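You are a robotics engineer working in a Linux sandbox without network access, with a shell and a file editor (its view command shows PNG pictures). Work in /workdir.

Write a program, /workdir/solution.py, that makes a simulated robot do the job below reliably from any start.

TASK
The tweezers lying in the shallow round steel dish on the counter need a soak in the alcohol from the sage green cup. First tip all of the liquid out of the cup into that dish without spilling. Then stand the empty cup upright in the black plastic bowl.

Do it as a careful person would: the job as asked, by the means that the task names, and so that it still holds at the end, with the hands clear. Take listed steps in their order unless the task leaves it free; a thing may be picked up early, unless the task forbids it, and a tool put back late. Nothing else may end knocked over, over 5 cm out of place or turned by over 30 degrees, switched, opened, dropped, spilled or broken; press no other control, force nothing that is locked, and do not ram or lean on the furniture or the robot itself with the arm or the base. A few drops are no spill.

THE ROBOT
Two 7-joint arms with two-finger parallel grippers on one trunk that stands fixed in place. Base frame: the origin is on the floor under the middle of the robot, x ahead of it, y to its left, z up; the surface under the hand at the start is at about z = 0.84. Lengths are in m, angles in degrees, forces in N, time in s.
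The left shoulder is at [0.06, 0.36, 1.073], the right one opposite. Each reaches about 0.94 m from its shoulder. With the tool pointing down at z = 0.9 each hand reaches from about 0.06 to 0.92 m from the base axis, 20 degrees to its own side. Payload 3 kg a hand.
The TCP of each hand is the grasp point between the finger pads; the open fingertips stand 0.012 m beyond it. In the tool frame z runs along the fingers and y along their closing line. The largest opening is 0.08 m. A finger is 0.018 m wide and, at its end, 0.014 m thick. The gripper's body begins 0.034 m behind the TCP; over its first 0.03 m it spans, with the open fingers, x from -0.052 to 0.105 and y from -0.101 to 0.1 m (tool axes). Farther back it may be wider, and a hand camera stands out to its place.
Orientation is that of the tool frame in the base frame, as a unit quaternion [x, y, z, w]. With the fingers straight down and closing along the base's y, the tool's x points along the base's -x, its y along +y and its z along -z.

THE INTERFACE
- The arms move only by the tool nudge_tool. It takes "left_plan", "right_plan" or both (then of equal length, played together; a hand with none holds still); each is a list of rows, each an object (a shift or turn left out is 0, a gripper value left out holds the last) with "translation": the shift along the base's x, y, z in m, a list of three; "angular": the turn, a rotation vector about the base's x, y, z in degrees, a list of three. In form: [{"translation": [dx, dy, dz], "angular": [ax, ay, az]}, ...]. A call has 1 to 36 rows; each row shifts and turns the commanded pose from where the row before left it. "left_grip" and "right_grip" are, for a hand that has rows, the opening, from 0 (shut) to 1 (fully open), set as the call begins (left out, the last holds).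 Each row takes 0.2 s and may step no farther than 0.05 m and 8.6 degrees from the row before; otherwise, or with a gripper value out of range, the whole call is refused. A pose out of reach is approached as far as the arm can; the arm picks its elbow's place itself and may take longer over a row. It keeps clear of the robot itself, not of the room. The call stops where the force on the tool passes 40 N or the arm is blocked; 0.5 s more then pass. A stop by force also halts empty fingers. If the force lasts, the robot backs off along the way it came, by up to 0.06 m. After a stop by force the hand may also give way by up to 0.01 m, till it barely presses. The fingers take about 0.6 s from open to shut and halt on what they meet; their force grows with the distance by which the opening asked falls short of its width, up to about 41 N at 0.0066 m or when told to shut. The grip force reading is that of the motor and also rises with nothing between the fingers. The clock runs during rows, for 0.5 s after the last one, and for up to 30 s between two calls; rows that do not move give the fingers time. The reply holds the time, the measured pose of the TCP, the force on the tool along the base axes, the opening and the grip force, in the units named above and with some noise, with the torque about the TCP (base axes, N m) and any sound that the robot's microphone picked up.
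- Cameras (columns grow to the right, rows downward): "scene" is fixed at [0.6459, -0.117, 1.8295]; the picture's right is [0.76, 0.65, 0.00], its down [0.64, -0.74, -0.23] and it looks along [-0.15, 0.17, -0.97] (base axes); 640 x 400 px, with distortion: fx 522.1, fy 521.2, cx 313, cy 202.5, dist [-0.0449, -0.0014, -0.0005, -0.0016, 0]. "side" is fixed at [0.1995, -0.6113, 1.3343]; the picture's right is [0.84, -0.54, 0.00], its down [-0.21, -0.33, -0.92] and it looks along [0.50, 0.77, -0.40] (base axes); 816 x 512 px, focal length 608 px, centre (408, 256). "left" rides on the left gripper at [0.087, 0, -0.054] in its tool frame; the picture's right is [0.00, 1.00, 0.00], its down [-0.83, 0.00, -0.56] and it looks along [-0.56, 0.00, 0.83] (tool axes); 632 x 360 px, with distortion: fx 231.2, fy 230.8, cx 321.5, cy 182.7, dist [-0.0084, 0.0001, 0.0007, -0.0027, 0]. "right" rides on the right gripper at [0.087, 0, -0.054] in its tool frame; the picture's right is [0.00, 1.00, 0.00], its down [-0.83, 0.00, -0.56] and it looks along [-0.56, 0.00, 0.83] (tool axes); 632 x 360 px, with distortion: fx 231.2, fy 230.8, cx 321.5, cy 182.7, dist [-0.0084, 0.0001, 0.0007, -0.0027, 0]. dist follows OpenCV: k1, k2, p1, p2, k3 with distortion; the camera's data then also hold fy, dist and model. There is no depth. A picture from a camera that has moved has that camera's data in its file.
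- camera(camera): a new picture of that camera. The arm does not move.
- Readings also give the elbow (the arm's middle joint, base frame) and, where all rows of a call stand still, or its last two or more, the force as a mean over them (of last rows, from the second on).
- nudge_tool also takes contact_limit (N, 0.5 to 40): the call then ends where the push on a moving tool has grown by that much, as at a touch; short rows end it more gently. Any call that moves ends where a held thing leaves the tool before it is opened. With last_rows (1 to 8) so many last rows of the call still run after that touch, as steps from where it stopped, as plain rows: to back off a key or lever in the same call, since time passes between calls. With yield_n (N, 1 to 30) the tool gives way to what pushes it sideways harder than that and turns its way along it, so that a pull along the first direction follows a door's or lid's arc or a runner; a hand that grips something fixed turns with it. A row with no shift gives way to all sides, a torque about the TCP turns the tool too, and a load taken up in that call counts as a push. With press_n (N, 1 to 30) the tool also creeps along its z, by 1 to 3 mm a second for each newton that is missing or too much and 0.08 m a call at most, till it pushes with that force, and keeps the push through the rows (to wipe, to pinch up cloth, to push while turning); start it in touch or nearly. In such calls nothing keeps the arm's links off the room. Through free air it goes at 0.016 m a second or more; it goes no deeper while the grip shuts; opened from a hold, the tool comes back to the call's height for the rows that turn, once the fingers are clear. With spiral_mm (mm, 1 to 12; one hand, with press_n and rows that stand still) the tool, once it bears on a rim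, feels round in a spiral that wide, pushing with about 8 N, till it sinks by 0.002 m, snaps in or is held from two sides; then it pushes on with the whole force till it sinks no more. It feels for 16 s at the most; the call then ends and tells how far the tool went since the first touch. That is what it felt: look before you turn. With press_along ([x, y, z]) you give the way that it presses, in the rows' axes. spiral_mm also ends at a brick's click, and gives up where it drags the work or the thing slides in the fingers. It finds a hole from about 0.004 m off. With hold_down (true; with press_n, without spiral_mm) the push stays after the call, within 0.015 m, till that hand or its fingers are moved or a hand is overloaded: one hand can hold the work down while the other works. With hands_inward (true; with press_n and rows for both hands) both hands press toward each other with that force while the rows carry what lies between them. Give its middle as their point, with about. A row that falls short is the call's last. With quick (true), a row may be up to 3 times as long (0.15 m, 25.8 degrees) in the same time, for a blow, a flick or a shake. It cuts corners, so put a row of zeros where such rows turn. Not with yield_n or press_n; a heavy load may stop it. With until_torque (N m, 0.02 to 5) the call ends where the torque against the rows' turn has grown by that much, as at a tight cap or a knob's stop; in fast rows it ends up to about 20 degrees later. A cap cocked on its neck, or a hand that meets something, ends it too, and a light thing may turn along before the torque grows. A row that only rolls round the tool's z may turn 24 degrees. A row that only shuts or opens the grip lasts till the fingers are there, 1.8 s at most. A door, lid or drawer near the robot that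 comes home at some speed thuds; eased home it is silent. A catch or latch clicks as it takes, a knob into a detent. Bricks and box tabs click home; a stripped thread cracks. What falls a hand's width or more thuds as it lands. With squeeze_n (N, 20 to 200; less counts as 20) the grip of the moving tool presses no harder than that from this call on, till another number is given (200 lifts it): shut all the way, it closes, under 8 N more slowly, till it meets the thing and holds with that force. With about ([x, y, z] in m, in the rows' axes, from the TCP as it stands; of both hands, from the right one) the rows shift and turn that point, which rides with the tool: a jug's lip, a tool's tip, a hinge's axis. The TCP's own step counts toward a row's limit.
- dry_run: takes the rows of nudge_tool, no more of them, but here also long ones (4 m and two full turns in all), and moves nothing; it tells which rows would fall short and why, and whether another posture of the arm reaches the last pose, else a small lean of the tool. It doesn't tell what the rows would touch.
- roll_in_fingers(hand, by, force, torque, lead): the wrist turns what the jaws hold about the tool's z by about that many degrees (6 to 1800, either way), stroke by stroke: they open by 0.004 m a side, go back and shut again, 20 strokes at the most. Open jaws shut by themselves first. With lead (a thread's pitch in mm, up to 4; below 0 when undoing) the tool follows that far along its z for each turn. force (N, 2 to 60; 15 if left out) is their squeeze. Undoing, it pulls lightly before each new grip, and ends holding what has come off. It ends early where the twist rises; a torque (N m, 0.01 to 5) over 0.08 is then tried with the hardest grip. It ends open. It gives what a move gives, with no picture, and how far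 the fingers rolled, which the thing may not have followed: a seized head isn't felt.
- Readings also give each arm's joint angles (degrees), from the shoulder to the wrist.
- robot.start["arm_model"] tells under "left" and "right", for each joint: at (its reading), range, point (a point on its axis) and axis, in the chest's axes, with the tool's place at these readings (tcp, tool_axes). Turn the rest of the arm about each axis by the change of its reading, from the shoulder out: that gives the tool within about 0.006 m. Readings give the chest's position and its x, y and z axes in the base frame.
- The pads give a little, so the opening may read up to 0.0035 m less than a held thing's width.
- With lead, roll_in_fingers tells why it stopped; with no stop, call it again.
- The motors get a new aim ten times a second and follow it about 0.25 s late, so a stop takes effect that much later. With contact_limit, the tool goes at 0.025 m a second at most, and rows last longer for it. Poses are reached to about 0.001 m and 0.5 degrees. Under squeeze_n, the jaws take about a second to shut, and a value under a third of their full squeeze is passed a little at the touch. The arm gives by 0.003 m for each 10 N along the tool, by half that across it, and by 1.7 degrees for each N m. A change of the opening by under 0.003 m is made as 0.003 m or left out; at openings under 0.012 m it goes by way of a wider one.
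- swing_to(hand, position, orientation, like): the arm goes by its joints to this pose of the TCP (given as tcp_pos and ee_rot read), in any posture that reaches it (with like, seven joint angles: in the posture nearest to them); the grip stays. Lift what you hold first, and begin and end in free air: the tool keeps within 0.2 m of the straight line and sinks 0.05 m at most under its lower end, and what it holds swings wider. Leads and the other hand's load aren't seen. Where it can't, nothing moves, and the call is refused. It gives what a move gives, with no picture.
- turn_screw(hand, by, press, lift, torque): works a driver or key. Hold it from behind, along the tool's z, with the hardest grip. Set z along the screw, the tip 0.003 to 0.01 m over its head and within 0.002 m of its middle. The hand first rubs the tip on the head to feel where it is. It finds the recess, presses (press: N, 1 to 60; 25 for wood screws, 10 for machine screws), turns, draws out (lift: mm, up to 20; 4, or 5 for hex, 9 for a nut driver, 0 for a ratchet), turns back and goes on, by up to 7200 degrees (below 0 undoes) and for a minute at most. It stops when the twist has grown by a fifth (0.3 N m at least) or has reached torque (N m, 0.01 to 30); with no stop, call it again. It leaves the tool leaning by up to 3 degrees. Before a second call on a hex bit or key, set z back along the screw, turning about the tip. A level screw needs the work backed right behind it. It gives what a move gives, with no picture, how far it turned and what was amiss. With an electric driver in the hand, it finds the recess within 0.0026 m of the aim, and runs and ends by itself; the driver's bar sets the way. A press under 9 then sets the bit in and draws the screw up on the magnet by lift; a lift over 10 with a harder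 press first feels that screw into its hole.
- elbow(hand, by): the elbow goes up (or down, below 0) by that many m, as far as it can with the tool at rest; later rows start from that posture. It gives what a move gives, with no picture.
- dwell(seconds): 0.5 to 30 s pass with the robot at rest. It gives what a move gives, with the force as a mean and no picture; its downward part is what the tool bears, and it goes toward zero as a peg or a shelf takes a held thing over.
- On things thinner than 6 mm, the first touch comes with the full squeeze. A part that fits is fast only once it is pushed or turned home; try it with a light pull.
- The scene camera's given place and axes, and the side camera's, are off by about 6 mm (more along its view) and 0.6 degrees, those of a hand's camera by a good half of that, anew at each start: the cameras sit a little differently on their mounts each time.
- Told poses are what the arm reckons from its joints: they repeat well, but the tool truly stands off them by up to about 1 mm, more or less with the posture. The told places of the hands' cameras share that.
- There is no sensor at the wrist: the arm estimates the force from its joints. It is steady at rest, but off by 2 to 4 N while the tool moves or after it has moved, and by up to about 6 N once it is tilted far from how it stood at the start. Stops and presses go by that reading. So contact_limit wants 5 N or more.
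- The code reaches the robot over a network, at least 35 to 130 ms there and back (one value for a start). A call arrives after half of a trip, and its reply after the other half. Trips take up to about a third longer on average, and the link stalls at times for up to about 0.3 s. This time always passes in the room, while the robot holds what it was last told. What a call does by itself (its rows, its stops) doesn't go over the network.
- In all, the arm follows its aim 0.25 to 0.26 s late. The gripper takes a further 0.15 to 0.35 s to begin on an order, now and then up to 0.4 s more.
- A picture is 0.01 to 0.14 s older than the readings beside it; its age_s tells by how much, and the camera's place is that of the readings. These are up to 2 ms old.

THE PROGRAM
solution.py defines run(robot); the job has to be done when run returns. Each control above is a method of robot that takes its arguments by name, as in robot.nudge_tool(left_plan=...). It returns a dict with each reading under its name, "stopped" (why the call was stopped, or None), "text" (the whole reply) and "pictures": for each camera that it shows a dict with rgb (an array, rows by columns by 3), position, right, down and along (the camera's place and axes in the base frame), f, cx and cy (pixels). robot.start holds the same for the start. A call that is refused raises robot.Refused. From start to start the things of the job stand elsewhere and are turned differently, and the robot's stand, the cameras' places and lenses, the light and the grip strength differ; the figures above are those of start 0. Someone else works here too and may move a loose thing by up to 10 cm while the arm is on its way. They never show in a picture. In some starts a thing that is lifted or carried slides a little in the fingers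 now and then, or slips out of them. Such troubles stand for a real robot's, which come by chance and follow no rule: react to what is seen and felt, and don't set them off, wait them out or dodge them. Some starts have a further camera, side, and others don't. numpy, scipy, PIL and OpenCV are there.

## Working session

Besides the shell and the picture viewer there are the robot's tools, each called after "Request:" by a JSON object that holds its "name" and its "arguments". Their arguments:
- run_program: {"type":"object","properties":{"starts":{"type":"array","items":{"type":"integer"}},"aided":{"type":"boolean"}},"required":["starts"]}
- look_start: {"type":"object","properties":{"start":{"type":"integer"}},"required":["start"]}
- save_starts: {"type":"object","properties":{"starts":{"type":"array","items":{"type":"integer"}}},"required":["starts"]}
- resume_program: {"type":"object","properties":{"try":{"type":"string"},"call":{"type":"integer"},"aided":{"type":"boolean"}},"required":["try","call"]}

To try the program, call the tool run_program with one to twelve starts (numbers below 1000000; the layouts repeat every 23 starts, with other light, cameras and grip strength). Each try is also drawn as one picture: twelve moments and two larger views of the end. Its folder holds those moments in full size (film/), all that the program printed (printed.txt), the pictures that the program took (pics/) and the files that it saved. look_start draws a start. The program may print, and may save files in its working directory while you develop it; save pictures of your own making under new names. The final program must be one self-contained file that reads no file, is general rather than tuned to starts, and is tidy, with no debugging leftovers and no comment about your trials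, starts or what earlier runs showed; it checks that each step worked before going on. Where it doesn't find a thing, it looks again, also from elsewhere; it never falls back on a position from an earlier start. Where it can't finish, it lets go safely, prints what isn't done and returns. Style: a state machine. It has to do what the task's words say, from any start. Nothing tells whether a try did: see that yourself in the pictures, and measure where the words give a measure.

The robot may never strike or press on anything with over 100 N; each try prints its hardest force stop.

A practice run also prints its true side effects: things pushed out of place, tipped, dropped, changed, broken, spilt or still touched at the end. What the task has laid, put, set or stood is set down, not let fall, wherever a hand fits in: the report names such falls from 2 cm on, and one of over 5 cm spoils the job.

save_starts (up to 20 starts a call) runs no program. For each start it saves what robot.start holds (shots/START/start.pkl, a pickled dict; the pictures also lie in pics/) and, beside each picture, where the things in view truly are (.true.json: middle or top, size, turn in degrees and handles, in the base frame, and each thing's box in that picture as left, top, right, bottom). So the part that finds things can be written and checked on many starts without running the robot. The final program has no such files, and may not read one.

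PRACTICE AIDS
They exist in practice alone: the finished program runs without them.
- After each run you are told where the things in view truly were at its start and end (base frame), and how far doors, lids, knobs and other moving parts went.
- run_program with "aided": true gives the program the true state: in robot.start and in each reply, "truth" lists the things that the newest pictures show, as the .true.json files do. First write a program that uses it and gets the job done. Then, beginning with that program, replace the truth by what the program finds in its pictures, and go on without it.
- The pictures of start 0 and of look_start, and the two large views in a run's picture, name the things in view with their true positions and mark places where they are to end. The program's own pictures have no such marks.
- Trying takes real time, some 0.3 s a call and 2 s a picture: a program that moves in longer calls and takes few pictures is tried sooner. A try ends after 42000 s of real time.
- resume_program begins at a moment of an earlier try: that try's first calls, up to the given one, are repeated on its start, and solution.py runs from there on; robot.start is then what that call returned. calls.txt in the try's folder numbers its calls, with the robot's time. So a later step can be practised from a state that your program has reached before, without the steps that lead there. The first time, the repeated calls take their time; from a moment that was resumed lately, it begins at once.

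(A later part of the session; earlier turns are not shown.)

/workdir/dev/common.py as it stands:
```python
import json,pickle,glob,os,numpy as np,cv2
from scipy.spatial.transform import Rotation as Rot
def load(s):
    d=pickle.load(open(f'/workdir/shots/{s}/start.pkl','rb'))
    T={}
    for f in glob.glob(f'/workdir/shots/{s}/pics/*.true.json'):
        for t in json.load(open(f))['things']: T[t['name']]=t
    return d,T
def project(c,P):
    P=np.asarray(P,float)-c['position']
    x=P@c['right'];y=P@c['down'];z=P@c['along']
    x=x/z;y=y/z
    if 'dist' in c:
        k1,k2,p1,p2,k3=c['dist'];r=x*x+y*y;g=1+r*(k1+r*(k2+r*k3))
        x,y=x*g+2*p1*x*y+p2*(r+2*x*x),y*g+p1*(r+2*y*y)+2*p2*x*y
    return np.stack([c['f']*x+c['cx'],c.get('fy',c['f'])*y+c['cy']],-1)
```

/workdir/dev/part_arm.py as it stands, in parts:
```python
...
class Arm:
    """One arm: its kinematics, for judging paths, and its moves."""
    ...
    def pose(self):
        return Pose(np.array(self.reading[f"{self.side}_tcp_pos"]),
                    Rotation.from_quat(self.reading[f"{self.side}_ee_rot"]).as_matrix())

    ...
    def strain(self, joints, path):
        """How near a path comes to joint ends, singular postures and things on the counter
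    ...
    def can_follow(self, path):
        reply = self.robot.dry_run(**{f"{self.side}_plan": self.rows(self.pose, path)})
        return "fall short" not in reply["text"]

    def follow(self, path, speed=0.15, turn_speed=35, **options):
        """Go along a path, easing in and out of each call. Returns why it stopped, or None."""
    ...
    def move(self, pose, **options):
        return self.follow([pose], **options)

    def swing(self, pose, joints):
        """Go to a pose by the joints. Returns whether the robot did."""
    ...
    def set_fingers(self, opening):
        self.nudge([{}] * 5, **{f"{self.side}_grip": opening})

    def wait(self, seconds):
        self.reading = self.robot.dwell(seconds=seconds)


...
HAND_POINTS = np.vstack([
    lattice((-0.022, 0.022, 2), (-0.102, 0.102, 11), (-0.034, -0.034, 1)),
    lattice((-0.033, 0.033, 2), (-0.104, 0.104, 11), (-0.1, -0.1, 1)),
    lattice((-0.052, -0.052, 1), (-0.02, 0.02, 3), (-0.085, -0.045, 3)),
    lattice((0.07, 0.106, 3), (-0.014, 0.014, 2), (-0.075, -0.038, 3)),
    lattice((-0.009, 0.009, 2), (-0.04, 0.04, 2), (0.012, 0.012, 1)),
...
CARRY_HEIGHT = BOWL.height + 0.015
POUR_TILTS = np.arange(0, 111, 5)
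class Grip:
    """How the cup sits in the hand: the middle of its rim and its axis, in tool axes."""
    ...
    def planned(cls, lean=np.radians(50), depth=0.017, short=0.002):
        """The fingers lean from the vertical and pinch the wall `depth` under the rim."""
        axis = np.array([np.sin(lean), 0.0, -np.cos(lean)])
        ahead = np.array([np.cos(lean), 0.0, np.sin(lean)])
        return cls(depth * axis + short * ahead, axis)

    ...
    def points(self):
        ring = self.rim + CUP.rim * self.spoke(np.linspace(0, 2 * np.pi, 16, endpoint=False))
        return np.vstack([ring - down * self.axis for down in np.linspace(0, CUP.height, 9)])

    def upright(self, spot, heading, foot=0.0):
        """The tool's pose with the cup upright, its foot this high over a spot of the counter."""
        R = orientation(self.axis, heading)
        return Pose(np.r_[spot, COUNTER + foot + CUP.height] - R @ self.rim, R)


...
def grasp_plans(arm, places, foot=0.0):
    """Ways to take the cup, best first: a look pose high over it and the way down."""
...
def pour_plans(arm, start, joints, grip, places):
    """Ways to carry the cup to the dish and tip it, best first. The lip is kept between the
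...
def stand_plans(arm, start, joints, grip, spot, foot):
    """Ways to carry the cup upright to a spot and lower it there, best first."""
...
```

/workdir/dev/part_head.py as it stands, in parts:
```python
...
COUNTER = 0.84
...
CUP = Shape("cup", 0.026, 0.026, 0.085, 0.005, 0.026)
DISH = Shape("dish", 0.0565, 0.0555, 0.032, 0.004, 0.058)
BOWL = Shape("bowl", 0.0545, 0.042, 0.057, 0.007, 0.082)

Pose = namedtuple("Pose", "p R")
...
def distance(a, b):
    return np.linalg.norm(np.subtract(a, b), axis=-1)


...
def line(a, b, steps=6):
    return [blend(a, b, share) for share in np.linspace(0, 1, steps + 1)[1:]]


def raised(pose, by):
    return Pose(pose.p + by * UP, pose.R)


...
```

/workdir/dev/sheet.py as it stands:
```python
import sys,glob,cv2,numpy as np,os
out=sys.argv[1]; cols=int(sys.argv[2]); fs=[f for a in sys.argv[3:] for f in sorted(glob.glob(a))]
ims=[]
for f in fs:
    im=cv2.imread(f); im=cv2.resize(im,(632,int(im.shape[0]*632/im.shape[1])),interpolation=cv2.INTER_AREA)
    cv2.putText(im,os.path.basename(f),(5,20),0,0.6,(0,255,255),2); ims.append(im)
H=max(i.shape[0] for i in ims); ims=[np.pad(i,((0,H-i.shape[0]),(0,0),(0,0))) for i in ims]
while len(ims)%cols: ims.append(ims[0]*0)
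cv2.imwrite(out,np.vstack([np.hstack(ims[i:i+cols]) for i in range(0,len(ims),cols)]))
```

```bash
cd /workdir/dev; cat > tail_deep.py <<'EOF'
def truth_places(T):
    T={t['name']:t for t in T}; out={}
    if 'sage tool cup' in T: out[CUP]=np.array(T['sage tool cup']['centre'][:2])
    if 'steel instrument dish' in T: out[DISH]=np.array(T['steel instrument dish']['centre'][:2])
    if 'black tint bowl' in T:
        b=T['black tint bowl']; y=np.radians(b['yaw']); out[BOWL]=np.array(b['centre'][:2])-0.0115*np.array([np.cos(y),np.sin(y)])
    return out
def run(robot):
    Grip.planned.__func__.__defaults__=(np.radians(66),0.031,0.005)
    arms={s:Arm(robot,s) for s in('left','right')}; P=truth_places(robot.start['truth']); arm=arms['left']
    def look(tag):
        r=robot.camera(camera=arm.side)
        t=[t for t in r['truth'] if t['name']=='sage tool cup']
        print(tag,arm.reading['time'],arm.reading['stopped'],arm.pose.p,arm.gap,t and (((np.array(t[0]['centre'])-arm.pose.p)*1000).round(1),t[0]['tilt'],t[0]['foot_top_z']))
    G=Grip.planned(); g=grasp_plans(arm,P)[0]; print(P,g.cost,g.heading)
    O={k:v for k,v in P.items() if k is not CUP}
    arm.swing(g.path[0],g.joints); low=G.upright(P[CUP],g.heading)
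    arm.move(raised(low,0.045)); arm.move(low,speed=0.025,contact_limit=10); arm.set_fingers(0); look('shut')
    arm.move(raised(low,CARRY_HEIGHT),speed=0.06); look('lift')
    pp=next(pour_plans(arm,arm.pose,arm.joints,G,O)); top=Pose(np.r_[pp.path[0].p[:2],arm.pose.p[2]],pp.path[0].R)
    for p in line(arm.pose,top,5):
        s=arm.move(p,speed=0.08,turn_speed=20); look('carry')
        if s: break
    arm.wait(1); look('end')
EOF
cat part_head.py part_arm.py tail_deep.py > ../solution.py
```

```text
(no output)
```

Request:
{"name": "run_program", "arguments": {"starts": [1], "aided": true}}

```text
start 1: the program ran to its end; ended at 25 s after 19 calls; force stops 0; side effects: tool cup is still touched; picture: runs/007_start1/film.png
truly, at the start (base frame, m): sage tool cup middle [0.972, 0.181, 0.882], turned 148.0 degrees; steel instrument dish middle [0.8, 0.05, 0.856], turned 0.0 degrees; black tint bowl middle [0.607, -0.164, 0.868], turned 100.0 degrees; sprung leg of the tweezers middle [0.798, 0.053, 0.848], turned to 0.0 degrees (shut 0.0, open 5.0); steel tweezers middle [0.8, 0.048, 0.848], turned 0.0 degrees; nail drill switch middle [0.873, -0.258, 0.865], slid to 0.0 (shut 0.0, open 0.012); yellow hair tie middle [0.85, 0.41, 0.842], turned 0.0 degrees; big kabuki brush middle [0.892, 0.328, 0.853], turned -90.0 degrees; cordless nail drill middle [0.905, -0.264, 0.851], turned -100.0 degrees
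truly, at the end (base frame, m): sage tool cup middle [0.774, 0.03, 0.944], turned 143.0 degrees; steel instrument dish middle [0.8, 0.05, 0.856], turned 0.0 degrees; black tint bowl middle [0.607, -0.164, 0.868], turned 100.0 degrees; steel tweezers middle [0.8, 0.048, 0.848], turned 0.0 degrees; sprung leg of the tweezers middle [0.798, 0.053, 0.848], turned to 0.0 degrees (shut 0.0, open 5.0); nail drill switch middle [0.873, -0.258, 0.865], slid to 0.0 (shut 0.0, open 0.012); cordless nail drill middle [0.905, -0.264, 0.851], turned -100.0 degrees; nail swatch plate middle [1.085, -0.001, 0.848], turned -84.0 degrees; big kabuki brush middle [0.892, 0.328, 0.853], turned -90.0 degrees; wax heater switch middle [1.075, -0.135, 0.867], slid to 0.0 (shut 0.0, open 0.012); one-minute key middle [1.117, 0.141, 0.936], slid to -0.0 (shut 0.0, open 0.002); half-minute key middle [1.117, 0.209, 0.936], slid to -0.0 (shut 0.0, open 0.002); honey wax cartridge middle [1.04, -0.26, 0.908], turned -90.0 degrees; nail gel pot lid middle [1.16, 0.0, 0.86], turned -90.0 degrees; yellow hair tie middle [0.85, 0.41, 0.842], turned 0.0 degrees; lilac wax heater middle [1.115, -0.155, 0.893], turned -90.0 degrees
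truly, parts that move: sprung leg of the tweezers turns from 0 (shut) to 5 (open) degrees: 0 at the start, 0 to 0 on the way, 0 at the end; nail drill switch slides from 0 (shut) to 12 (open) mm: 0 at the start, 0 to 0 on the way, 0 at the end; half-minute key slides from 0 (shut) to 2 (open) mm: -0 at the start, -0 to -0 on the way, -0 at the end; one-minute key slides from 0 (shut) to 2 (open) mm: -0 at the start, -0 to -0 on the way, -0 at the end; wax heater switch slides from 0 (shut) to 12 (open) mm: 0 at the start, 0 to 0 on the way, 0 at the end
{Shape(name='cup', rim=0.026, foot=0.026, height=0.085, floor=0.005, extent=0.026): array([0.972, 0.181]), Shape(name='dish', rim=0.0565, foot=0.0555, height=0.032, floor=0.004, extent=0.058): array([0.8 , 0.05]), Shape(name='bowl', rim=0.0545, foot=0.042, height=0.057, floor=0.007, extent=0.082): array([ 0.60899695, -0.17532529])} 3.386419471764204 0.15517268149420632
shut 11.4 None [0.967  0.1786 0.899 ] 0.0515 (array([  5. ,   0.4, -16. ]), 0, [0.84, 0.926])
lift 14.2 None [0.9675 0.1818 0.9604] 0.0515 (array([  4.5,   0.2, -15.4]), 1, [0.902, 0.988])
carry 16.1 None [0.9274 0.1511 0.9608] 0.0518 (array([  4.6,   0.9, -15.8]), 1, [0.902, 0.988])
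carry 17.9 None [0.888  0.1212 0.9605] 0.0518 (array([  5. ,  -0.2, -15.5]), 1, [0.902, 0.988])
carry 19.8 None [0.8477 0.0901 0.9602] 0.0518 (array([  5.3,   0.9, -16.2]), 1, [0.902, 0.987])
carry 21.6 None [0.8091 0.0604 0.961 ] 0.0518 (array([  4.9,   0.6, -16. ]), 1, [0.902, 0.988])
carry 23.5 None [0.7683 0.0291 0.9604] 0.0515 (array([  4.7,   0.9, -16.4]), 2, [0.9, 0.988])
end 25.1 None [0.7684 0.0291 0.9602] 0.0515 (array([  5.6,   0.9, -16.2]), 2, [0.9, 0.988])
```

```bash
cd /workdir/dev; cat > lay.py <<'EOF'
from common import *
W=4;S=330
tiles=[]
def uv(p): return (int((0.5-p[1])*S),int((1.25-p[0])*S))
names={}
for s in range(23):
    d,T=load(s); im=np.full((int(0.75*S),int(1.0*S),3),235,np.uint8)
    for n,t in T.items():
        c=t.get('centre'); 
        if c is None or 'size' not in t: continue
        sz=t['size']; y=np.radians(t.get('yaw',0)); names.setdefault(n,[]).append((s,c,sz))
        a=np.array([np.cos(y),np.sin(y)]);b=np.array([-a[1],a[0]])
        col={'sage tool cup':(0,160,0),'steel instrument dish':(200,100,0),'black tint bowl':(0,0,0)}.get(n,(0,0,220))
        if col!=(0,0,220): cv2.circle(im,uv(c),int(min(sz[:2])/2*S),col,2)
        else: cv2.polylines(im,[np.array([uv(np.array(c[:2])+i*a*sz[0]/2+j*b*sz[1]/2) for i,j in((1,1),(1,-1),(-1,-1),(-1,1))])],True,col,1)
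    cv2.putText(im,str(s),(5,im.shape[0]-8),0,0.6,(0,0,0),2); cv2.rectangle(im,(0,0),im.shape[1::-1],(0,0,0),1)
    tiles.append(im)
while len(tiles)%5: tiles.append(tiles[0]*0)
cv2.imwrite('a.png',np.vstack([np.hstack(tiles[i:i+5]) for i in range(0,len(tiles),5)]))
for n,v in names.items():
    c=np.array([x[1] for x in v]); 
    if c[:,0].min()<1.0: print(n,len(v),v[0][2],c.min(0),c.max(0))
EOF
python lay.py
```

```text
sage tool cup 23 [0.052, 0.052, 0.085] [ 0.588 -0.006  0.882] [0.972 0.336 0.882]
steel instrument dish 23 [0.116, 0.113, 0.032] [0.8   0.    0.856] [0.85  0.1   0.856]
black tint bowl 23 [0.134, 0.109, 0.057] [ 0.605 -0.342  0.868] [0.751 0.075 0.868]
steel tweezers 7 [0.088, 0.005, 0.008] [ 0.8   -0.002  0.848] [0.85  0.098 0.848]
yellow hair tie 2 [0.049, 0.049, 0.007] [0.85  0.41  0.842] [0.85  0.41  0.842]
big kabuki brush 1 [0.038, 0.038, 0.125] [0.892 0.328 0.853] [0.892 0.328 0.853]
cordless nail drill 5 [0.024, 0.156, 0.022] [ 0.905 -0.314  0.851] [ 0.905 -0.264  0.851]
```

View /workdir/dev/a.png

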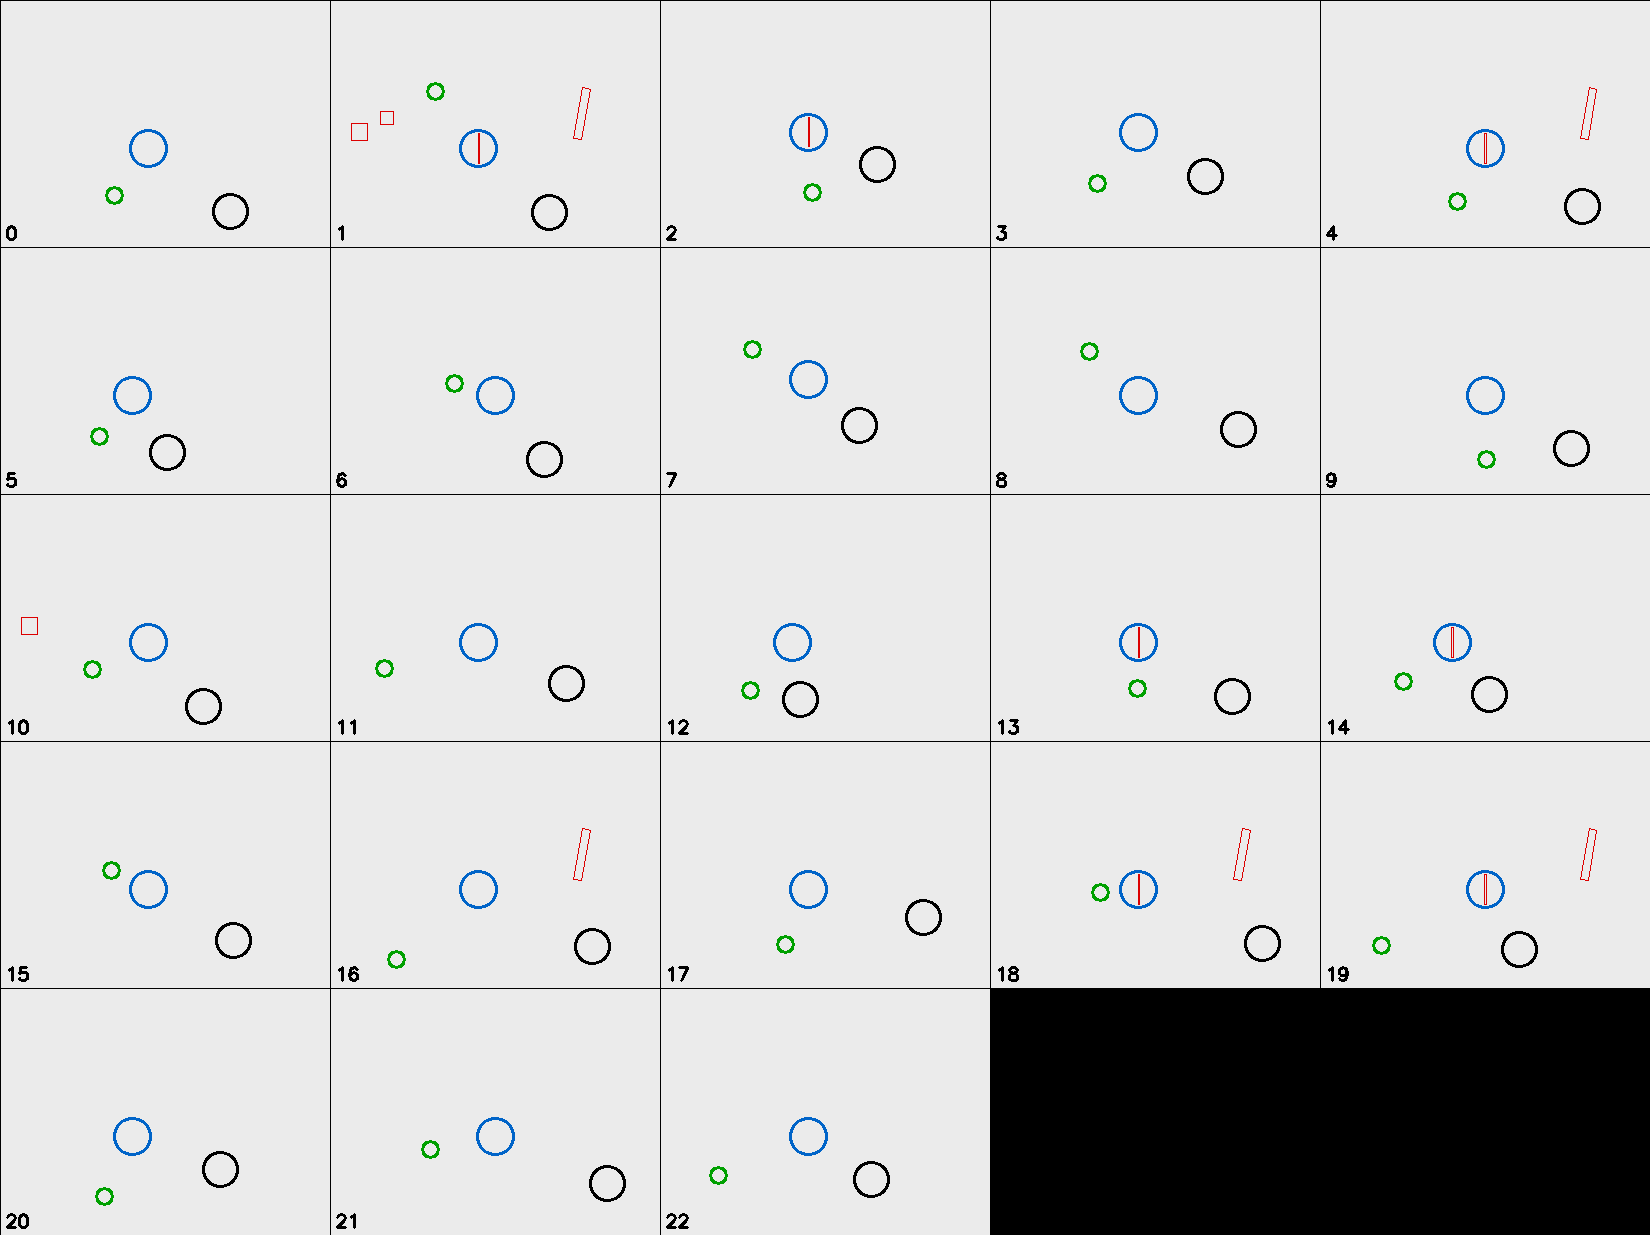

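```bash
cd /workdir/dev; python sheet.py a.png 3 '../shots/1/pics/*scene.png' '../shots/7/pics/*scene.png' '../shots/10/pics/*scene.png' '../shots/16/pics/*scene.png' '../shots/19/pics/*scene.png' '../shots/22/pics/*scene.png'
```

```text
(no output)
```

View /workdir/dev/a.png

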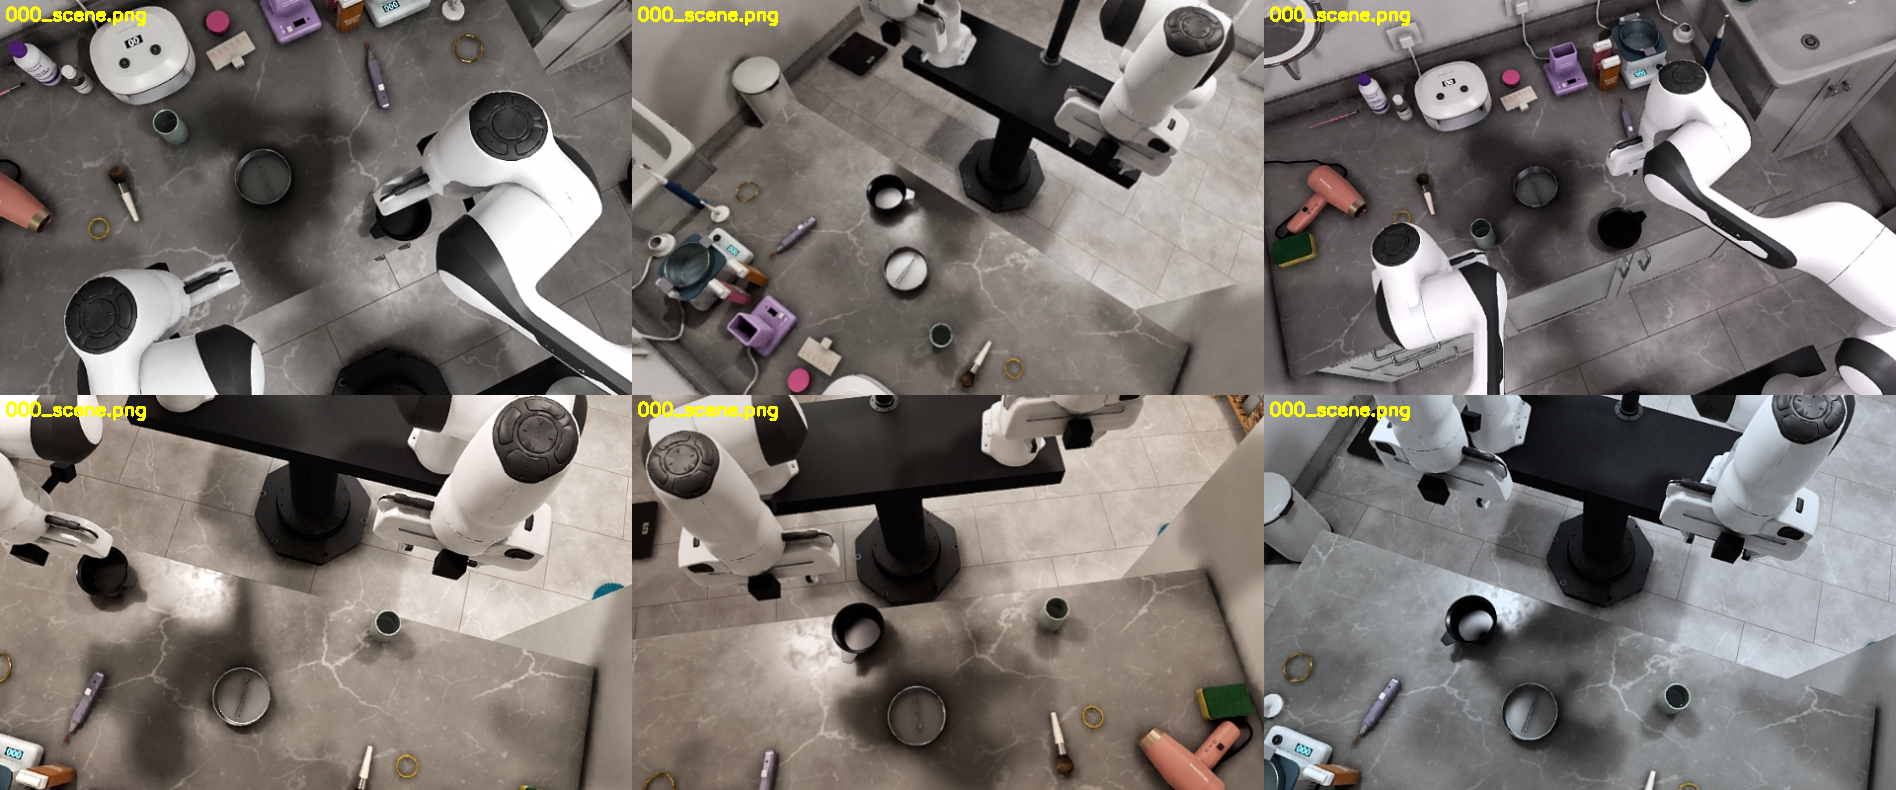

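```bash
cd /workdir/dev; sed -i 's/BOWL = Shape("bowl", 0.0545, 0.042, 0.057, 0.007, 0.082)/BOWL = Shape("bowl", 0.0545, 0.042, 0.057, 0.004, 0.082)/' part_head.py
cat > tail_collect.py <<'EOF'
import pickle
def truth_places(T):
    T={t['name']:t for t in T}; out={}
    if 'sage tool cup' in T: out[CUP]=np.array(T['sage tool cup']['centre'][:2])
    if 'steel instrument dish' in T: out[DISH]=np.array(T['steel instrument dish']['centre'][:2])
    if 'black tint bowl' in T:
        b=T['black tint bowl']; y=np.radians(b['yaw']); out[BOWL]=np.array(b['centre'][:2])-0.0115*np.array([np.cos(y),np.sin(y)])
    return out
def low_path(grip,start,end,places):
    body=np.vstack([HAND_POINTS,grip.points()]); path=[]
    for pose in line(start,end,2+int(distance(start.p,end.p)/0.008)):
        pts=body@pose.R.T+pose.p; ground=np.zeros(len(pts))
        for shape,spot in places.items():
            ground=np.maximum(ground,np.interp(distance(pts[:,:2],spot),[shape.extent+0.006,shape.extent+0.03],[shape.height,0]))
        path.append(raised(pose,0.012-(pts[:,2]-COUNTER-ground).min()))
    return path
class Lost(Exception): pass
def run(robot):
    arms={s:Arm(robot,s) for s in('left','right')}; P=truth_places(robot.start['truth']); log=[]; S={'arm':None,'poured':False}
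    def save(tag,r):
        for c,p in r['pictures'].items():
            m={k:v for k,v in p.items() if k!='rgb'}; m['png']=cv2.imencode('.png',p['rgb'])[1]
            log.append(dict(tag=tag,cam=c,pic=m,truth=r['truth'],hands={s:(a.pose.p,a.pose.R,a.gap) for s,a in arms.items()},side=S['arm'] and S['arm'].side))
        pickle.dump(log,open('log.pkl','wb'))
    save('start',robot.start)
    def look(tag,*cams):
        arm=S['arm']
        for c in cams:
            r=robot.camera(camera=c); save(tag,r)
            for k,v in truth_places(r['truth']).items():
                if k is not CUP or not S.get('held'):
                    if distance(v,P[k])>0.002 and tag not in('open','end'): print('MOVED',tag,k.name,P[k].round(3),v.round(3))
                    P[k]=v
        t=[t for t in r['truth'] if t['name']=='sage tool cup']
        if S.get('held') and t:
            inh=(np.array(t[0]['centre'])-arm.pose.p)@arm.pose.R*1000
            if 'inh' in S and distance(inh,S['inh'])>3: print('SLID',tag,arm.reading['time'],(inh-S['inh']).round(1),t[0]['tilt'],arm.gap)
            S['inh']=inh
        if S.get('held') and (arm.gap<0.045 or 'left the tool' in (arm.reading['stopped'] or '')):
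            print('LOST',tag,arm.reading['time'],arm.pose.p,t and (t[0]['centre'],t[0]['tilt'])); S['held']=False; S.pop('inh',0)
            arm.set_fingers(1); arm.move(raised(arm.pose,0.1),speed=0.1); look('lost',arm.side,'scene')
            raise Lost()
        if arm.reading['stopped'] and tag!='touch': print(tag,arm.reading['stopped'])
        S['tilt']=t and t[0]['tilt']
    G=Grip.planned(); best=[]
    O=lambda:{k:v for k,v in P.items() if k is not CUP}
    for arm in arms.values():
        for g in grasp_plans(arm,P)[:1]:
            _,q=arm.strain(g.joints,g.path[:3]); pp=next(pour_plans(arm,g.path[2],q,G,O()),None); st=stand_plans(arm,g.path[2],q,G,P[BOWL],0.004)
            best.append((g.cost+(pp.cost if pp else 6)+(st[0].cost if st else 3),arm.side,g))
    _,side,g=min(best,key=lambda b:b[0]); arm=S['arm']=arms[side]; other=arms['left' if side=='right' else 'right']
    other.move(Pose(np.array([0.36,0.45*other.outward,1.3]),other.pose.R),speed=0.25)
    def attempt():
        g=grasp_plans(arm,P)[0]
        arm.swing(g.path[0],g.joints); look('high',side,'scene')
        for i in range(3):
            c0=P[CUP]; low=G.upright(P[CUP],g.heading); arm.move(raised(low,0.11)); look('mid',side)
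            if distance(c0,P[CUP])>0.002: continue
            arm.move(raised(low,0.045)); look('hover',side)
            if distance(c0,P[CUP])<0.002: break
        arm.move(low,speed=0.025,contact_limit=10); look('down',side)
        arm.set_fingers(0); S['held']=True; look('shut',side)
        arm.move(raised(low,0.012),speed=0.03); look('lift1',side)
        if not S['poured']:
            for i in range(3):
                d0=P[DISH]
                for pp in pour_plans(arm,arm.pose,arm.joints,G,O()):
                    way=low_path(G,arm.pose,pp.path[0],O())
                    if arm.can_follow([way[-1]]+pp.path): break
                k=next((i for i,p in enumerate(way) if p.p[2]>way[0].p[2]+0.002),0)
                if k: arm.follow(way[:k],speed=0.06,turn_speed=20); look('beside',side)
                if distance(d0,P[DISH])>0.002: continue
                arm.follow(way[k:],speed=0.06,turn_speed=20); look('over',side,'scene')
                if distance(d0,P[DISH])<0.002: break
            for a,b in ((0,6),(6,10),(10,15),(15,23)):
                arm.follow(pp.path[a:b],speed=0.04,turn_speed=16); look(f'pour{POUR_TILTS[b-1]}',side)
            arm.wait(1.5); S['poured']=True
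            arm.follow(pp.path[::-1],speed=0.1,turn_speed=35); look('back',side)
        for i in range(3):
            b0=P[BOWL]
            for st in stand_plans(arm,arm.pose,arm.joints,G,P[BOWL],BOWL.floor):
                if arm.can_follow(st.path): break
            way=low_path(G,arm.pose,st.path[-2],O()); k=max(1,len(way)-14)
            arm.follow(way[:k],speed=0.1); look('short',side,'scene')
            if distance(b0,P[BOWL])>0.002: continue
            arm.follow(way[k:],speed=0.1); look('overbowl',side)
            if distance(b0,P[BOWL])<0.002: break
        arm.move(raised(st.path[-1],0.015),speed=0.06); look('inbowl',side)
        arm.move(raised(st.path[-1],-0.008),speed=0.012,contact_limit=6); look('touch',side)
        arm.set_fingers(0.85); S['held']=False; look('open',side)
        arm.move(raised(arm.pose,0.14),speed=0.1); look('end',side,'scene')
    for n in range(3):
        try: attempt(); print(side,'done'); return
        except Lost:
            if S['tilt']: print('tilted',S['tilt']); return
EOF
cat part_head.py part_arm.py tail_collect.py > ../solution.py
```

```text
(no output)
```

Request:
{"name": "run_program", "arguments": {"starts": [1,2,3,4,5,6,7,8], "aided": true}}

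```text
start 1: the program ran to its end; ended at 78 s after 47 calls; force stops 0; side effects: none; picture: runs/008_start1/film.png
truly, at the start (base frame, m): sage tool cup middle [0.972, 0.181, 0.882], turned 148.0 degrees; steel instrument dish middle [0.8, 0.05, 0.856], turned 0.0 degrees; black tint bowl middle [0.607, -0.164, 0.868], turned 100.0 degrees; sprung leg of the tweezers middle [0.798, 0.053, 0.848], turned to 0.0 degrees (shut 0.0, open 5.0); steel tweezers middle [0.8, 0.048, 0.848], turned 0.0 degrees; nail drill switch middle [0.873, -0.258, 0.865], slid to 0.0 (shut 0.0, open 0.012); yellow hair tie middle [0.85, 0.41, 0.842], turned 0.0 degrees; big kabuki brush middle [0.892, 0.328, 0.853], turned -90.0 degrees; cordless nail drill middle [0.905, -0.264, 0.851], turned -100.0 degrees
truly, at the end (base frame, m): sage tool cup middle [0.61, -0.175, 0.886], turned 168.0 degrees; steel instrument dish middle [0.8, 0.05, 0.856], turned 0.0 degrees; black tint bowl middle [0.607, -0.164, 0.868], turned 100.0 degrees; nail drill switch middle [0.873, -0.258, 0.865], slid to 0.0 (shut 0.0, open 0.012); cordless nail drill middle [0.905, -0.264, 0.851], turned -100.0 degrees; steel tweezers middle [0.8, 0.048, 0.848], turned 0.0 degrees; sprung leg of the tweezers middle [0.798, 0.053, 0.848], turned to 0.0 degrees (shut 0.0, open 5.0)
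truly, parts that move: sprung leg of the tweezers turns from 0 (shut) to 5 (open) degrees: 0 at the start, 0 to 0 on the way, 0 at the end; nail drill switch slides from 0 (shut) to 12 (open) mm: 0 at the start, 0 to 0 on the way, 0 at the end; half-minute key slides from 0 (shut) to 2 (open) mm: -0 at the start, -0 to -0 on the way, -0 at the end; one-minute key slides from 0 (shut) to 2 (open) mm: -0 at the start, -0 to -0 on the way, -0 at the end; wax heater switch slides from 0 (shut) to 12 (open) mm: 0 at the start, 0 to 0 on the way, 0 at the end
left done

start 2: the program ran to its end; ended at 76 s after 47 calls; force stops 0; side effects: none; picture: runs/008_start2/film.png
truly, at the start (base frame, m): sage tool cup middle [0.667, 0.039, 0.882], turned 146.0 degrees; steel instrument dish middle [0.85, 0.05, 0.856], turned 0.0 degrees; black tint bowl middle [0.751, -0.16, 0.868], turned 31.0 degrees; sprung leg of the tweezers middle [0.848, 0.053, 0.848], turned to 0.0 degrees (shut 0.0, open 5.0); steel tweezers middle [0.85, 0.048, 0.848], turned 0.0 degrees
truly, at the end (base frame, m): sage tool cup middle [0.741, -0.166, 0.886], turned 136.0 degrees; steel instrument dish middle [0.85, 0.05, 0.856], turned 0.0 degrees; black tint bowl middle [0.751, -0.16, 0.868], turned 31.0 degrees; nail drill switch middle [0.923, -0.258, 0.865], slid to 0.0 (shut 0.0, open 0.012); cordless nail drill middle [0.955, -0.264, 0.851], turned -100.0 degrees; steel tweezers middle [0.85, 0.048, 0.848], turned 0.0 degrees; sprung leg of the tweezers middle [0.848, 0.053, 0.848], turned to 0.0 degrees (shut 0.0, open 5.0); honey wax cartridge middle [1.09, -0.26, 0.908], turned -90.0 degrees; gold bangle middle [0.93, -0.48, 0.843], turned 0.0 degrees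; wax heater switch middle [1.125, -0.135, 0.867], slid to 0.0 (shut 0.0, open 0.012); rose wax cartridge middle [1.15, -0.26, 0.908], turned -90.0 degrees
truly, parts that move: sprung leg of the tweezers turns from 0 (shut) to 5 (open) degrees: 0 at the start, 0 to 0 on the way, 0 at the end; nail drill switch slides from 0 (shut) to 12 (open) mm: 0 at the start, 0 to 0 on the way, 0 at the end; wax heater switch slides from 0 (shut) to 12 (open) mm: 0 at the start, 0 to 0 on the way, 0 at the end; one-minute key slides from 0 (shut) to 2 (open) mm: -0 at the start, -0 to -0 on the way, -0 at the end; half-minute key slides from 0 (shut) to 2 (open) mm: -0 at the start, -0 to -0 on the way, -0 at the end; cleaner start key slides from 0 (shut) to 2 (open) mm: -0 at the start, -0 to -0 on the way, -0 at the end
left done

start 3: the program ran to its end; ended at 72 s after 47 calls; force stops 0; side effects: none; picture: runs/008_start3/film.png
truly, at the start (base frame, m): sage tool cup middle [0.695, 0.173, 0.882], turned -76.0 degrees; steel instrument dish middle [0.85, 0.05, 0.856], turned 0.0 degrees; black tint bowl middle [0.715, -0.154, 0.868], turned -57.0 degrees
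truly, at the end (base frame, m): sage tool cup middle [0.71, -0.145, 0.886], turned -97.0 degrees; steel instrument dish middle [0.85, 0.05, 0.856], turned 0.0 degrees; black tint bowl middle [0.715, -0.154, 0.868], turned -57.0 degrees; nail drill switch middle [0.923, -0.258, 0.865], slid to 0.0 (shut 0.0, open 0.012); steel tweezers middle [0.85, 0.048, 0.848], turned 0.0 degrees; sprung leg of the tweezers middle [0.848, 0.053, 0.848], turned to 0.0 degrees (shut 0.0, open 5.0); cordless nail drill middle [0.955, -0.264, 0.851], turned -100.0 degrees; honey wax cartridge middle [1.09, -0.26, 0.908], turned -90.0 degrees
truly, parts that move: sprung leg of the tweezers turns from 0 (shut) to 5 (open) degrees: 0 at the start, 0 to 0 on the way, 0 at the end; top counter drawer slides from 0 (shut) to 380 (open) mm: 0 at the start, 0 to 0 on the way, 0 at the end; nail drill switch slides from 0 (shut) to 12 (open) mm: 0 at the start, 0 to 0 on the way, 0 at the end; one-minute key slides from 0 (shut) to 2 (open) mm: -0 at the start, -0 to -0 on the way, -0 at the end; half-minute key slides from 0 (shut) to 2 (open) mm: -0 at the start, -0 to -0 on the way, -0 at the end; wax heater switch slides from 0 (shut) to 12 (open) mm: 0 at the start, 0 to 0 on the way, 0 at the end
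left done

start 4: the program ran to its end; ended at 74 s after 47 calls; force stops 0; side effects: none; picture: runs/008_start4/film.png
truly, at the start (base frame, m): sage tool cup middle [0.638, 0.082, 0.882], turned -1.0 degrees; steel instrument dish middle [0.8, 0.0, 0.856], turned 0.0 degrees; black tint bowl middle [0.623, -0.295, 0.868], turned 142.0 degrees; nail drill switch middle [0.873, -0.308, 0.865], slid to 0.0 (shut 0.0, open 0.012); cordless nail drill middle [0.905, -0.314, 0.851], turned -100.0 degrees; steel tweezers middle [0.8, -0.002, 0.848], turned 0.0 degrees
truly, at the end (base frame, m): sage tool cup middle [0.633, -0.302, 0.886], turned -33.0 degrees; steel instrument dish middle [0.8, 0.0, 0.856], turned 0.0 degrees; black tint bowl middle [0.623, -0.295, 0.868], turned 142.0 degrees; nail drill switch middle [0.873, -0.308, 0.865], slid to 0.0 (shut 0.0, open 0.012); cordless nail drill middle [0.905, -0.314, 0.851], turned -100.0 degrees; gold bangle middle [0.88, -0.53, 0.843], turned 0.0 degrees; steel tweezers middle [0.8, -0.002, 0.848], turned 0.0 degrees; sprung leg of the tweezers middle [0.798, 0.003, 0.848], turned to 0.0 degrees (shut 0.0, open 5.0); honey wax cartridge middle [1.04, -0.31, 0.908], turned -90.0 degrees; new brush head middle [0.973, -0.54, 0.894], turned -90.0 degrees
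truly, parts that move: nail drill switch slides from 0 (shut) to 12 (open) mm: 0 at the start, 0 to 0 on the way, 0 at the end; sprung leg of the tweezers turns from 0 (shut) to 5 (open) degrees: 0 at the start, 0 to 0 on the way, 0 at the end; one-minute key slides from 0 (shut) to 2 (open) mm: -0 at the start, -0 to -0 on the way, -0 at the end; half-minute key slides from 0 (shut) to 2 (open) mm: -0 at the start, -0 to -0 on the way, -0 at the end; wax heater switch slides from 0 (shut) to 12 (open) mm: 0 at the start, 0 to 0 on the way, 0 at the end; cleaner start key slides from 0 (shut) to 2 (open) mm: -0 at the start, -0 to -0 on the way, -0 at the end
right done

start 5: the program ran to its end; ended at 70 s after 47 calls; force stops 0; side effects: none; picture: runs/008_start5/film.png
truly, at the start (base frame, m): sage tool cup middle [0.675, 0.198, 0.882], turned -58.0 degrees; steel instrument dish middle [0.8, 0.1, 0.856], turned 0.0 degrees; black tint bowl middle [0.626, -0.008, 0.868], turned -63.0 degrees; nail drill switch middle [0.873, -0.208, 0.865], slid to 0.0 (shut 0.0, open 0.012)
truly, at the end (base frame, m): sage tool cup middle [0.621, 0.002, 0.886], turned -46.0 degrees; steel instrument dish middle [0.8, 0.1, 0.856], turned 0.0 degrees; black tint bowl middle [0.626, -0.008, 0.868], turned -63.0 degrees; steel tweezers middle [0.8, 0.098, 0.848], turned 0.0 degrees; sprung leg of the tweezers middle [0.798, 0.103, 0.848], turned to 0.0 degrees (shut 0.0, open 5.0); nail drill switch middle [0.873, -0.208, 0.865], slid to 0.0 (shut 0.0, open 0.012); cordless nail drill middle [0.905, -0.214, 0.851], turned -100.0 degrees
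truly, parts that move: nail drill switch slides from 0 (shut) to 12 (open) mm: 0 at the start, 0 to 0 on the way, 0 at the end; sprung leg of the tweezers turns from 0 (shut) to 5 (open) degrees: 0 at the start, 0 to 0 on the way, 0 at the end; one-minute key slides from 0 (shut) to 2 (open) mm: -0 at the start, -0 to -0 on the way, -0 at the end; top counter drawer slides from 0 (shut) to 380 (open) mm: 0 at the start, 0 to 0 on the way, 0 at the end; wax heater switch slides from 0 (shut) to 12 (open) mm: 0 at the start, 0 to 0 on the way, 0 at the end; half-minute key slides from 0 (shut) to 2 (open) mm: -0 at the start, -0 to -0 on the way, -0 at the end
left done

start 6: the program ran to its end; ended at 77 s after 47 calls; force stops 0; side effects: none; picture: runs/008_start6/film.png
truly, at the start (base frame, m): sage tool cup middle [0.836, 0.124, 0.882], turned 66.0 degrees; steel instrument dish middle [0.8, 0.0, 0.856], turned 0.0 degrees; black tint bowl middle [0.605, -0.15, 0.868], turned -81.0 degrees
truly, at the end (base frame, m): sage tool cup middle [0.604, -0.142, 0.886], turned -15.0 degrees; steel instrument dish middle [0.8, 0.0, 0.856], turned 0.0 degrees; black tint bowl middle [0.605, -0.15, 0.868], turned -81.0 degrees; steel tweezers middle [0.8, -0.002, 0.848], turned 0.0 degrees; sprung leg of the tweezers middle [0.798, 0.003, 0.848], turned to 0.0 degrees (shut 0.0, open 5.0); nail drill switch middle [0.873, -0.308, 0.865], slid to 0.0 (shut 0.0, open 0.012); cordless nail drill middle [0.905, -0.314, 0.851], turned -100.0 degrees
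truly, parts that move: sprung leg of the tweezers turns from 0 (shut) to 5 (open) degrees: 0 at the start, 0 to 0 on the way, 0 at the end; one-minute key slides from 0 (shut) to 2 (open) mm: -0 at the start, -0 to -0 on the way, -0 at the end; half-minute key slides from 0 (shut) to 2 (open) mm: -0 at the start, -0 to -0 on the way, -0 at the end; wax heater switch slides from 0 (shut) to 12 (open) mm: 0 at the start, 0 to 0 on the way, 0 at the end; top counter drawer slides from 0 (shut) to 380 (open) mm: 0 at the start, 0 to 0 on the way, 0 at the end; nail drill switch slides from 0 (shut) to 12 (open) mm: 0 at the start, 0 to 0 on the way, 0 at the end
left done

start 7: the program ran to its end; ended at 78 s after 47 calls; force stops 0; side effects: none; picture: runs/008_start7/film.png
truly, at the start (base frame, m): sage tool cup middle [0.938, 0.221, 0.882], turned -91.0 degrees; steel instrument dish middle [0.85, 0.05, 0.856], turned 0.0 degrees; black tint bowl middle [0.708, -0.105, 0.868], turned 118.0 degrees
truly, at the end (base frame, m): sage tool cup middle [0.716, -0.116, 0.886], turned -94.0 degrees; steel instrument dish middle [0.85, 0.05, 0.856], turned 0.0 degrees; black tint bowl middle [0.708, -0.105, 0.868], turned 118.0 degrees; steel tweezers middle [0.85, 0.048, 0.848], turned 0.0 degrees; sprung leg of the tweezers middle [0.848, 0.053, 0.848], turned to 0.0 degrees (shut 0.0, open 5.0); nail drill switch middle [0.923, -0.258, 0.865], slid to 0.0 (shut 0.0, open 0.012); cordless nail drill middle [0.955, -0.264, 0.851], turned -100.0 degrees; honey wax cartridge middle [1.09, -0.26, 0.908], turned -90.0 degrees
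truly, parts that move: half-minute key slides from 0 (shut) to 2 (open) mm: -0 at the start, -0 to -0 on the way, -0 at the end; one-minute key slides from 0 (shut) to 2 (open) mm: -0 at the start, -0 to -0 on the way, -0 at the end; sprung leg of the tweezers turns from 0 (shut) to 5 (open) degrees: 0 at the start, 0 to 0 on the way, 0 at the end; wax heater switch slides from 0 (shut) to 12 (open) mm: 0 at the start, 0 to 0 on the way, 0 at the end; nail drill switch slides from 0 (shut) to 12 (open) mm: 0 at the start, 0 to 0 on the way, 0 at the end
left done

start 8: the program ran to its end; ended at 80 s after 47 calls; force stops 0; side effects: none; picture: runs/008_start8/film.png
truly, at the start (base frame, m): sage tool cup middle [0.933, 0.197, 0.882], turned 155.0 degrees; steel instrument dish middle [0.8, 0.05, 0.856], turned 0.0 degrees; black tint bowl middle [0.697, -0.254, 0.868], turned -74.0 degrees
truly, at the end (base frame, m): sage tool cup middle [0.694, -0.242, 0.886], turned 112.0 degrees; steel instrument dish middle [0.8, 0.05, 0.856], turned 0.0 degrees; black tint bowl middle [0.697, -0.254, 0.868], turned -74.0 degrees; nail drill switch middle [0.873, -0.258, 0.865], slid to 0.0 (shut 0.0, open 0.012); cordless nail drill middle [0.905, -0.264, 0.851], turned -100.0 degrees; steel tweezers middle [0.8, 0.048, 0.848], turned 0.0 degrees; gold bangle middle [0.88, -0.48, 0.843], turned 0.0 degrees; sprung leg of the tweezers middle [0.798, 0.053, 0.848], turned to 0.0 degrees (shut 0.0, open 5.0); honey wax cartridge middle [1.04, -0.26, 0.908], turned -90.0 degrees; new brush head middle [0.973, -0.49, 0.894], turned -90.0 degrees; cleaner start key middle [1.026, -0.416, 0.882], slid to -0.0 (shut 0.0, open 0.002); brush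 head stand middle [0.975, -0.49, 0.854], turned -90.0 degrees; rose wax cartridge middle [1.1, -0.26, 0.908], turned -90.0 degrees; worn brush head middle [0.988, -0.56, 1.039], turned -90.0 degrees; wax heater switch middle [1.075, -0.135, 0.867], slid to 0.0 (shut 0.0, open 0.012); ultrasonic cleaner lid middle [1.107, -0.38, 0.951], turned to -0.0 degrees (shut 0.0, open 100.0)
truly, parts that move: half-minute key slides from 0 (shut) to 2 (open) mm: -0 at the start, -0 to -0 on the way, -0 at the end; one-minute key slides from 0 (shut) to 2 (open) mm: -0 at the start, -0 to -0 on the way, -0 at the end; sprung leg of the tweezers turns from 0 (shut) to 5 (open) degrees: 0 at the start, 0 to 0 on the way, 0 at the end; wax heater switch slides from 0 (shut) to 12 (open) mm: 0 at the start, 0 to 0 on the way, 0 at the end; nail drill switch slides from 0 (shut) to 12 (open) mm: 0 at the start, 0 to 0 on the way, 0 at the end; cleaner start key slides from 0 (shut) to 2 (open) mm: -0 at the start, -0 to -0 on the way, -0 at the end; ultrasonic cleaner lid turns from 0 (shut) to 100 (open) degrees: -0 at the start, -0 to -0 on the way, -0 at the end
left done
```

```bash
cd /workdir/dev; cat > logs.py <<'EOF'
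import pickle,glob,numpy as np,cv2
def entries(pattern='../runs/*/log.pkl'):
    for f in sorted(glob.glob(pattern)):
        for i,e in enumerate(pickle.load(open(f,'rb'))):
            e['run']=f.split('/')[-2]; e['i']=i
            yield e
def pic(e):
    p=dict(e['pic']); p['rgb']=cv2.imdecode(p.pop('png'),1); return p
def truth(e): return {t['name']:t for t in e['truth']}
def sheet(ims,cols,out,w=None):
    if w: ims=[cv2.resize(im,(w,int(im.shape[0]*w/im.shape[1])),interpolation=cv2.INTER_AREA) for im in ims]
    H=max(i.shape[0] for i in ims); W=max(i.shape[1] for i in ims); ims=[np.pad(i,((0,H-i.shape[0]),(0,W-i.shape[1]),(0,0))) for i in ims]
    while len(ims)%cols: ims.append(ims[0]*0)
    cv2.imwrite(out,np.vstack([np.hstack(ims[i:i+cols]) for i in range(0,len(ims),cols)])[...,::-1])
def label(im,t,c=(255,255,0)):
    im=np.ascontiguousarray(im); cv2.putText(im,t,(5,20),0,0.6,c,2); return im
EOF
python - <<'EOF'
from logs import *
ims=[label(pic(e)['rgb'],e['tag']) for e in entries('../runs/008_start3/log.pkl') if e['cam']=='left' and e['tag'] not in('down','pour110','touch')]
print(len(ims)); sheet(ims,4,'a.png',w=480)
EOF
```

```text
17
```

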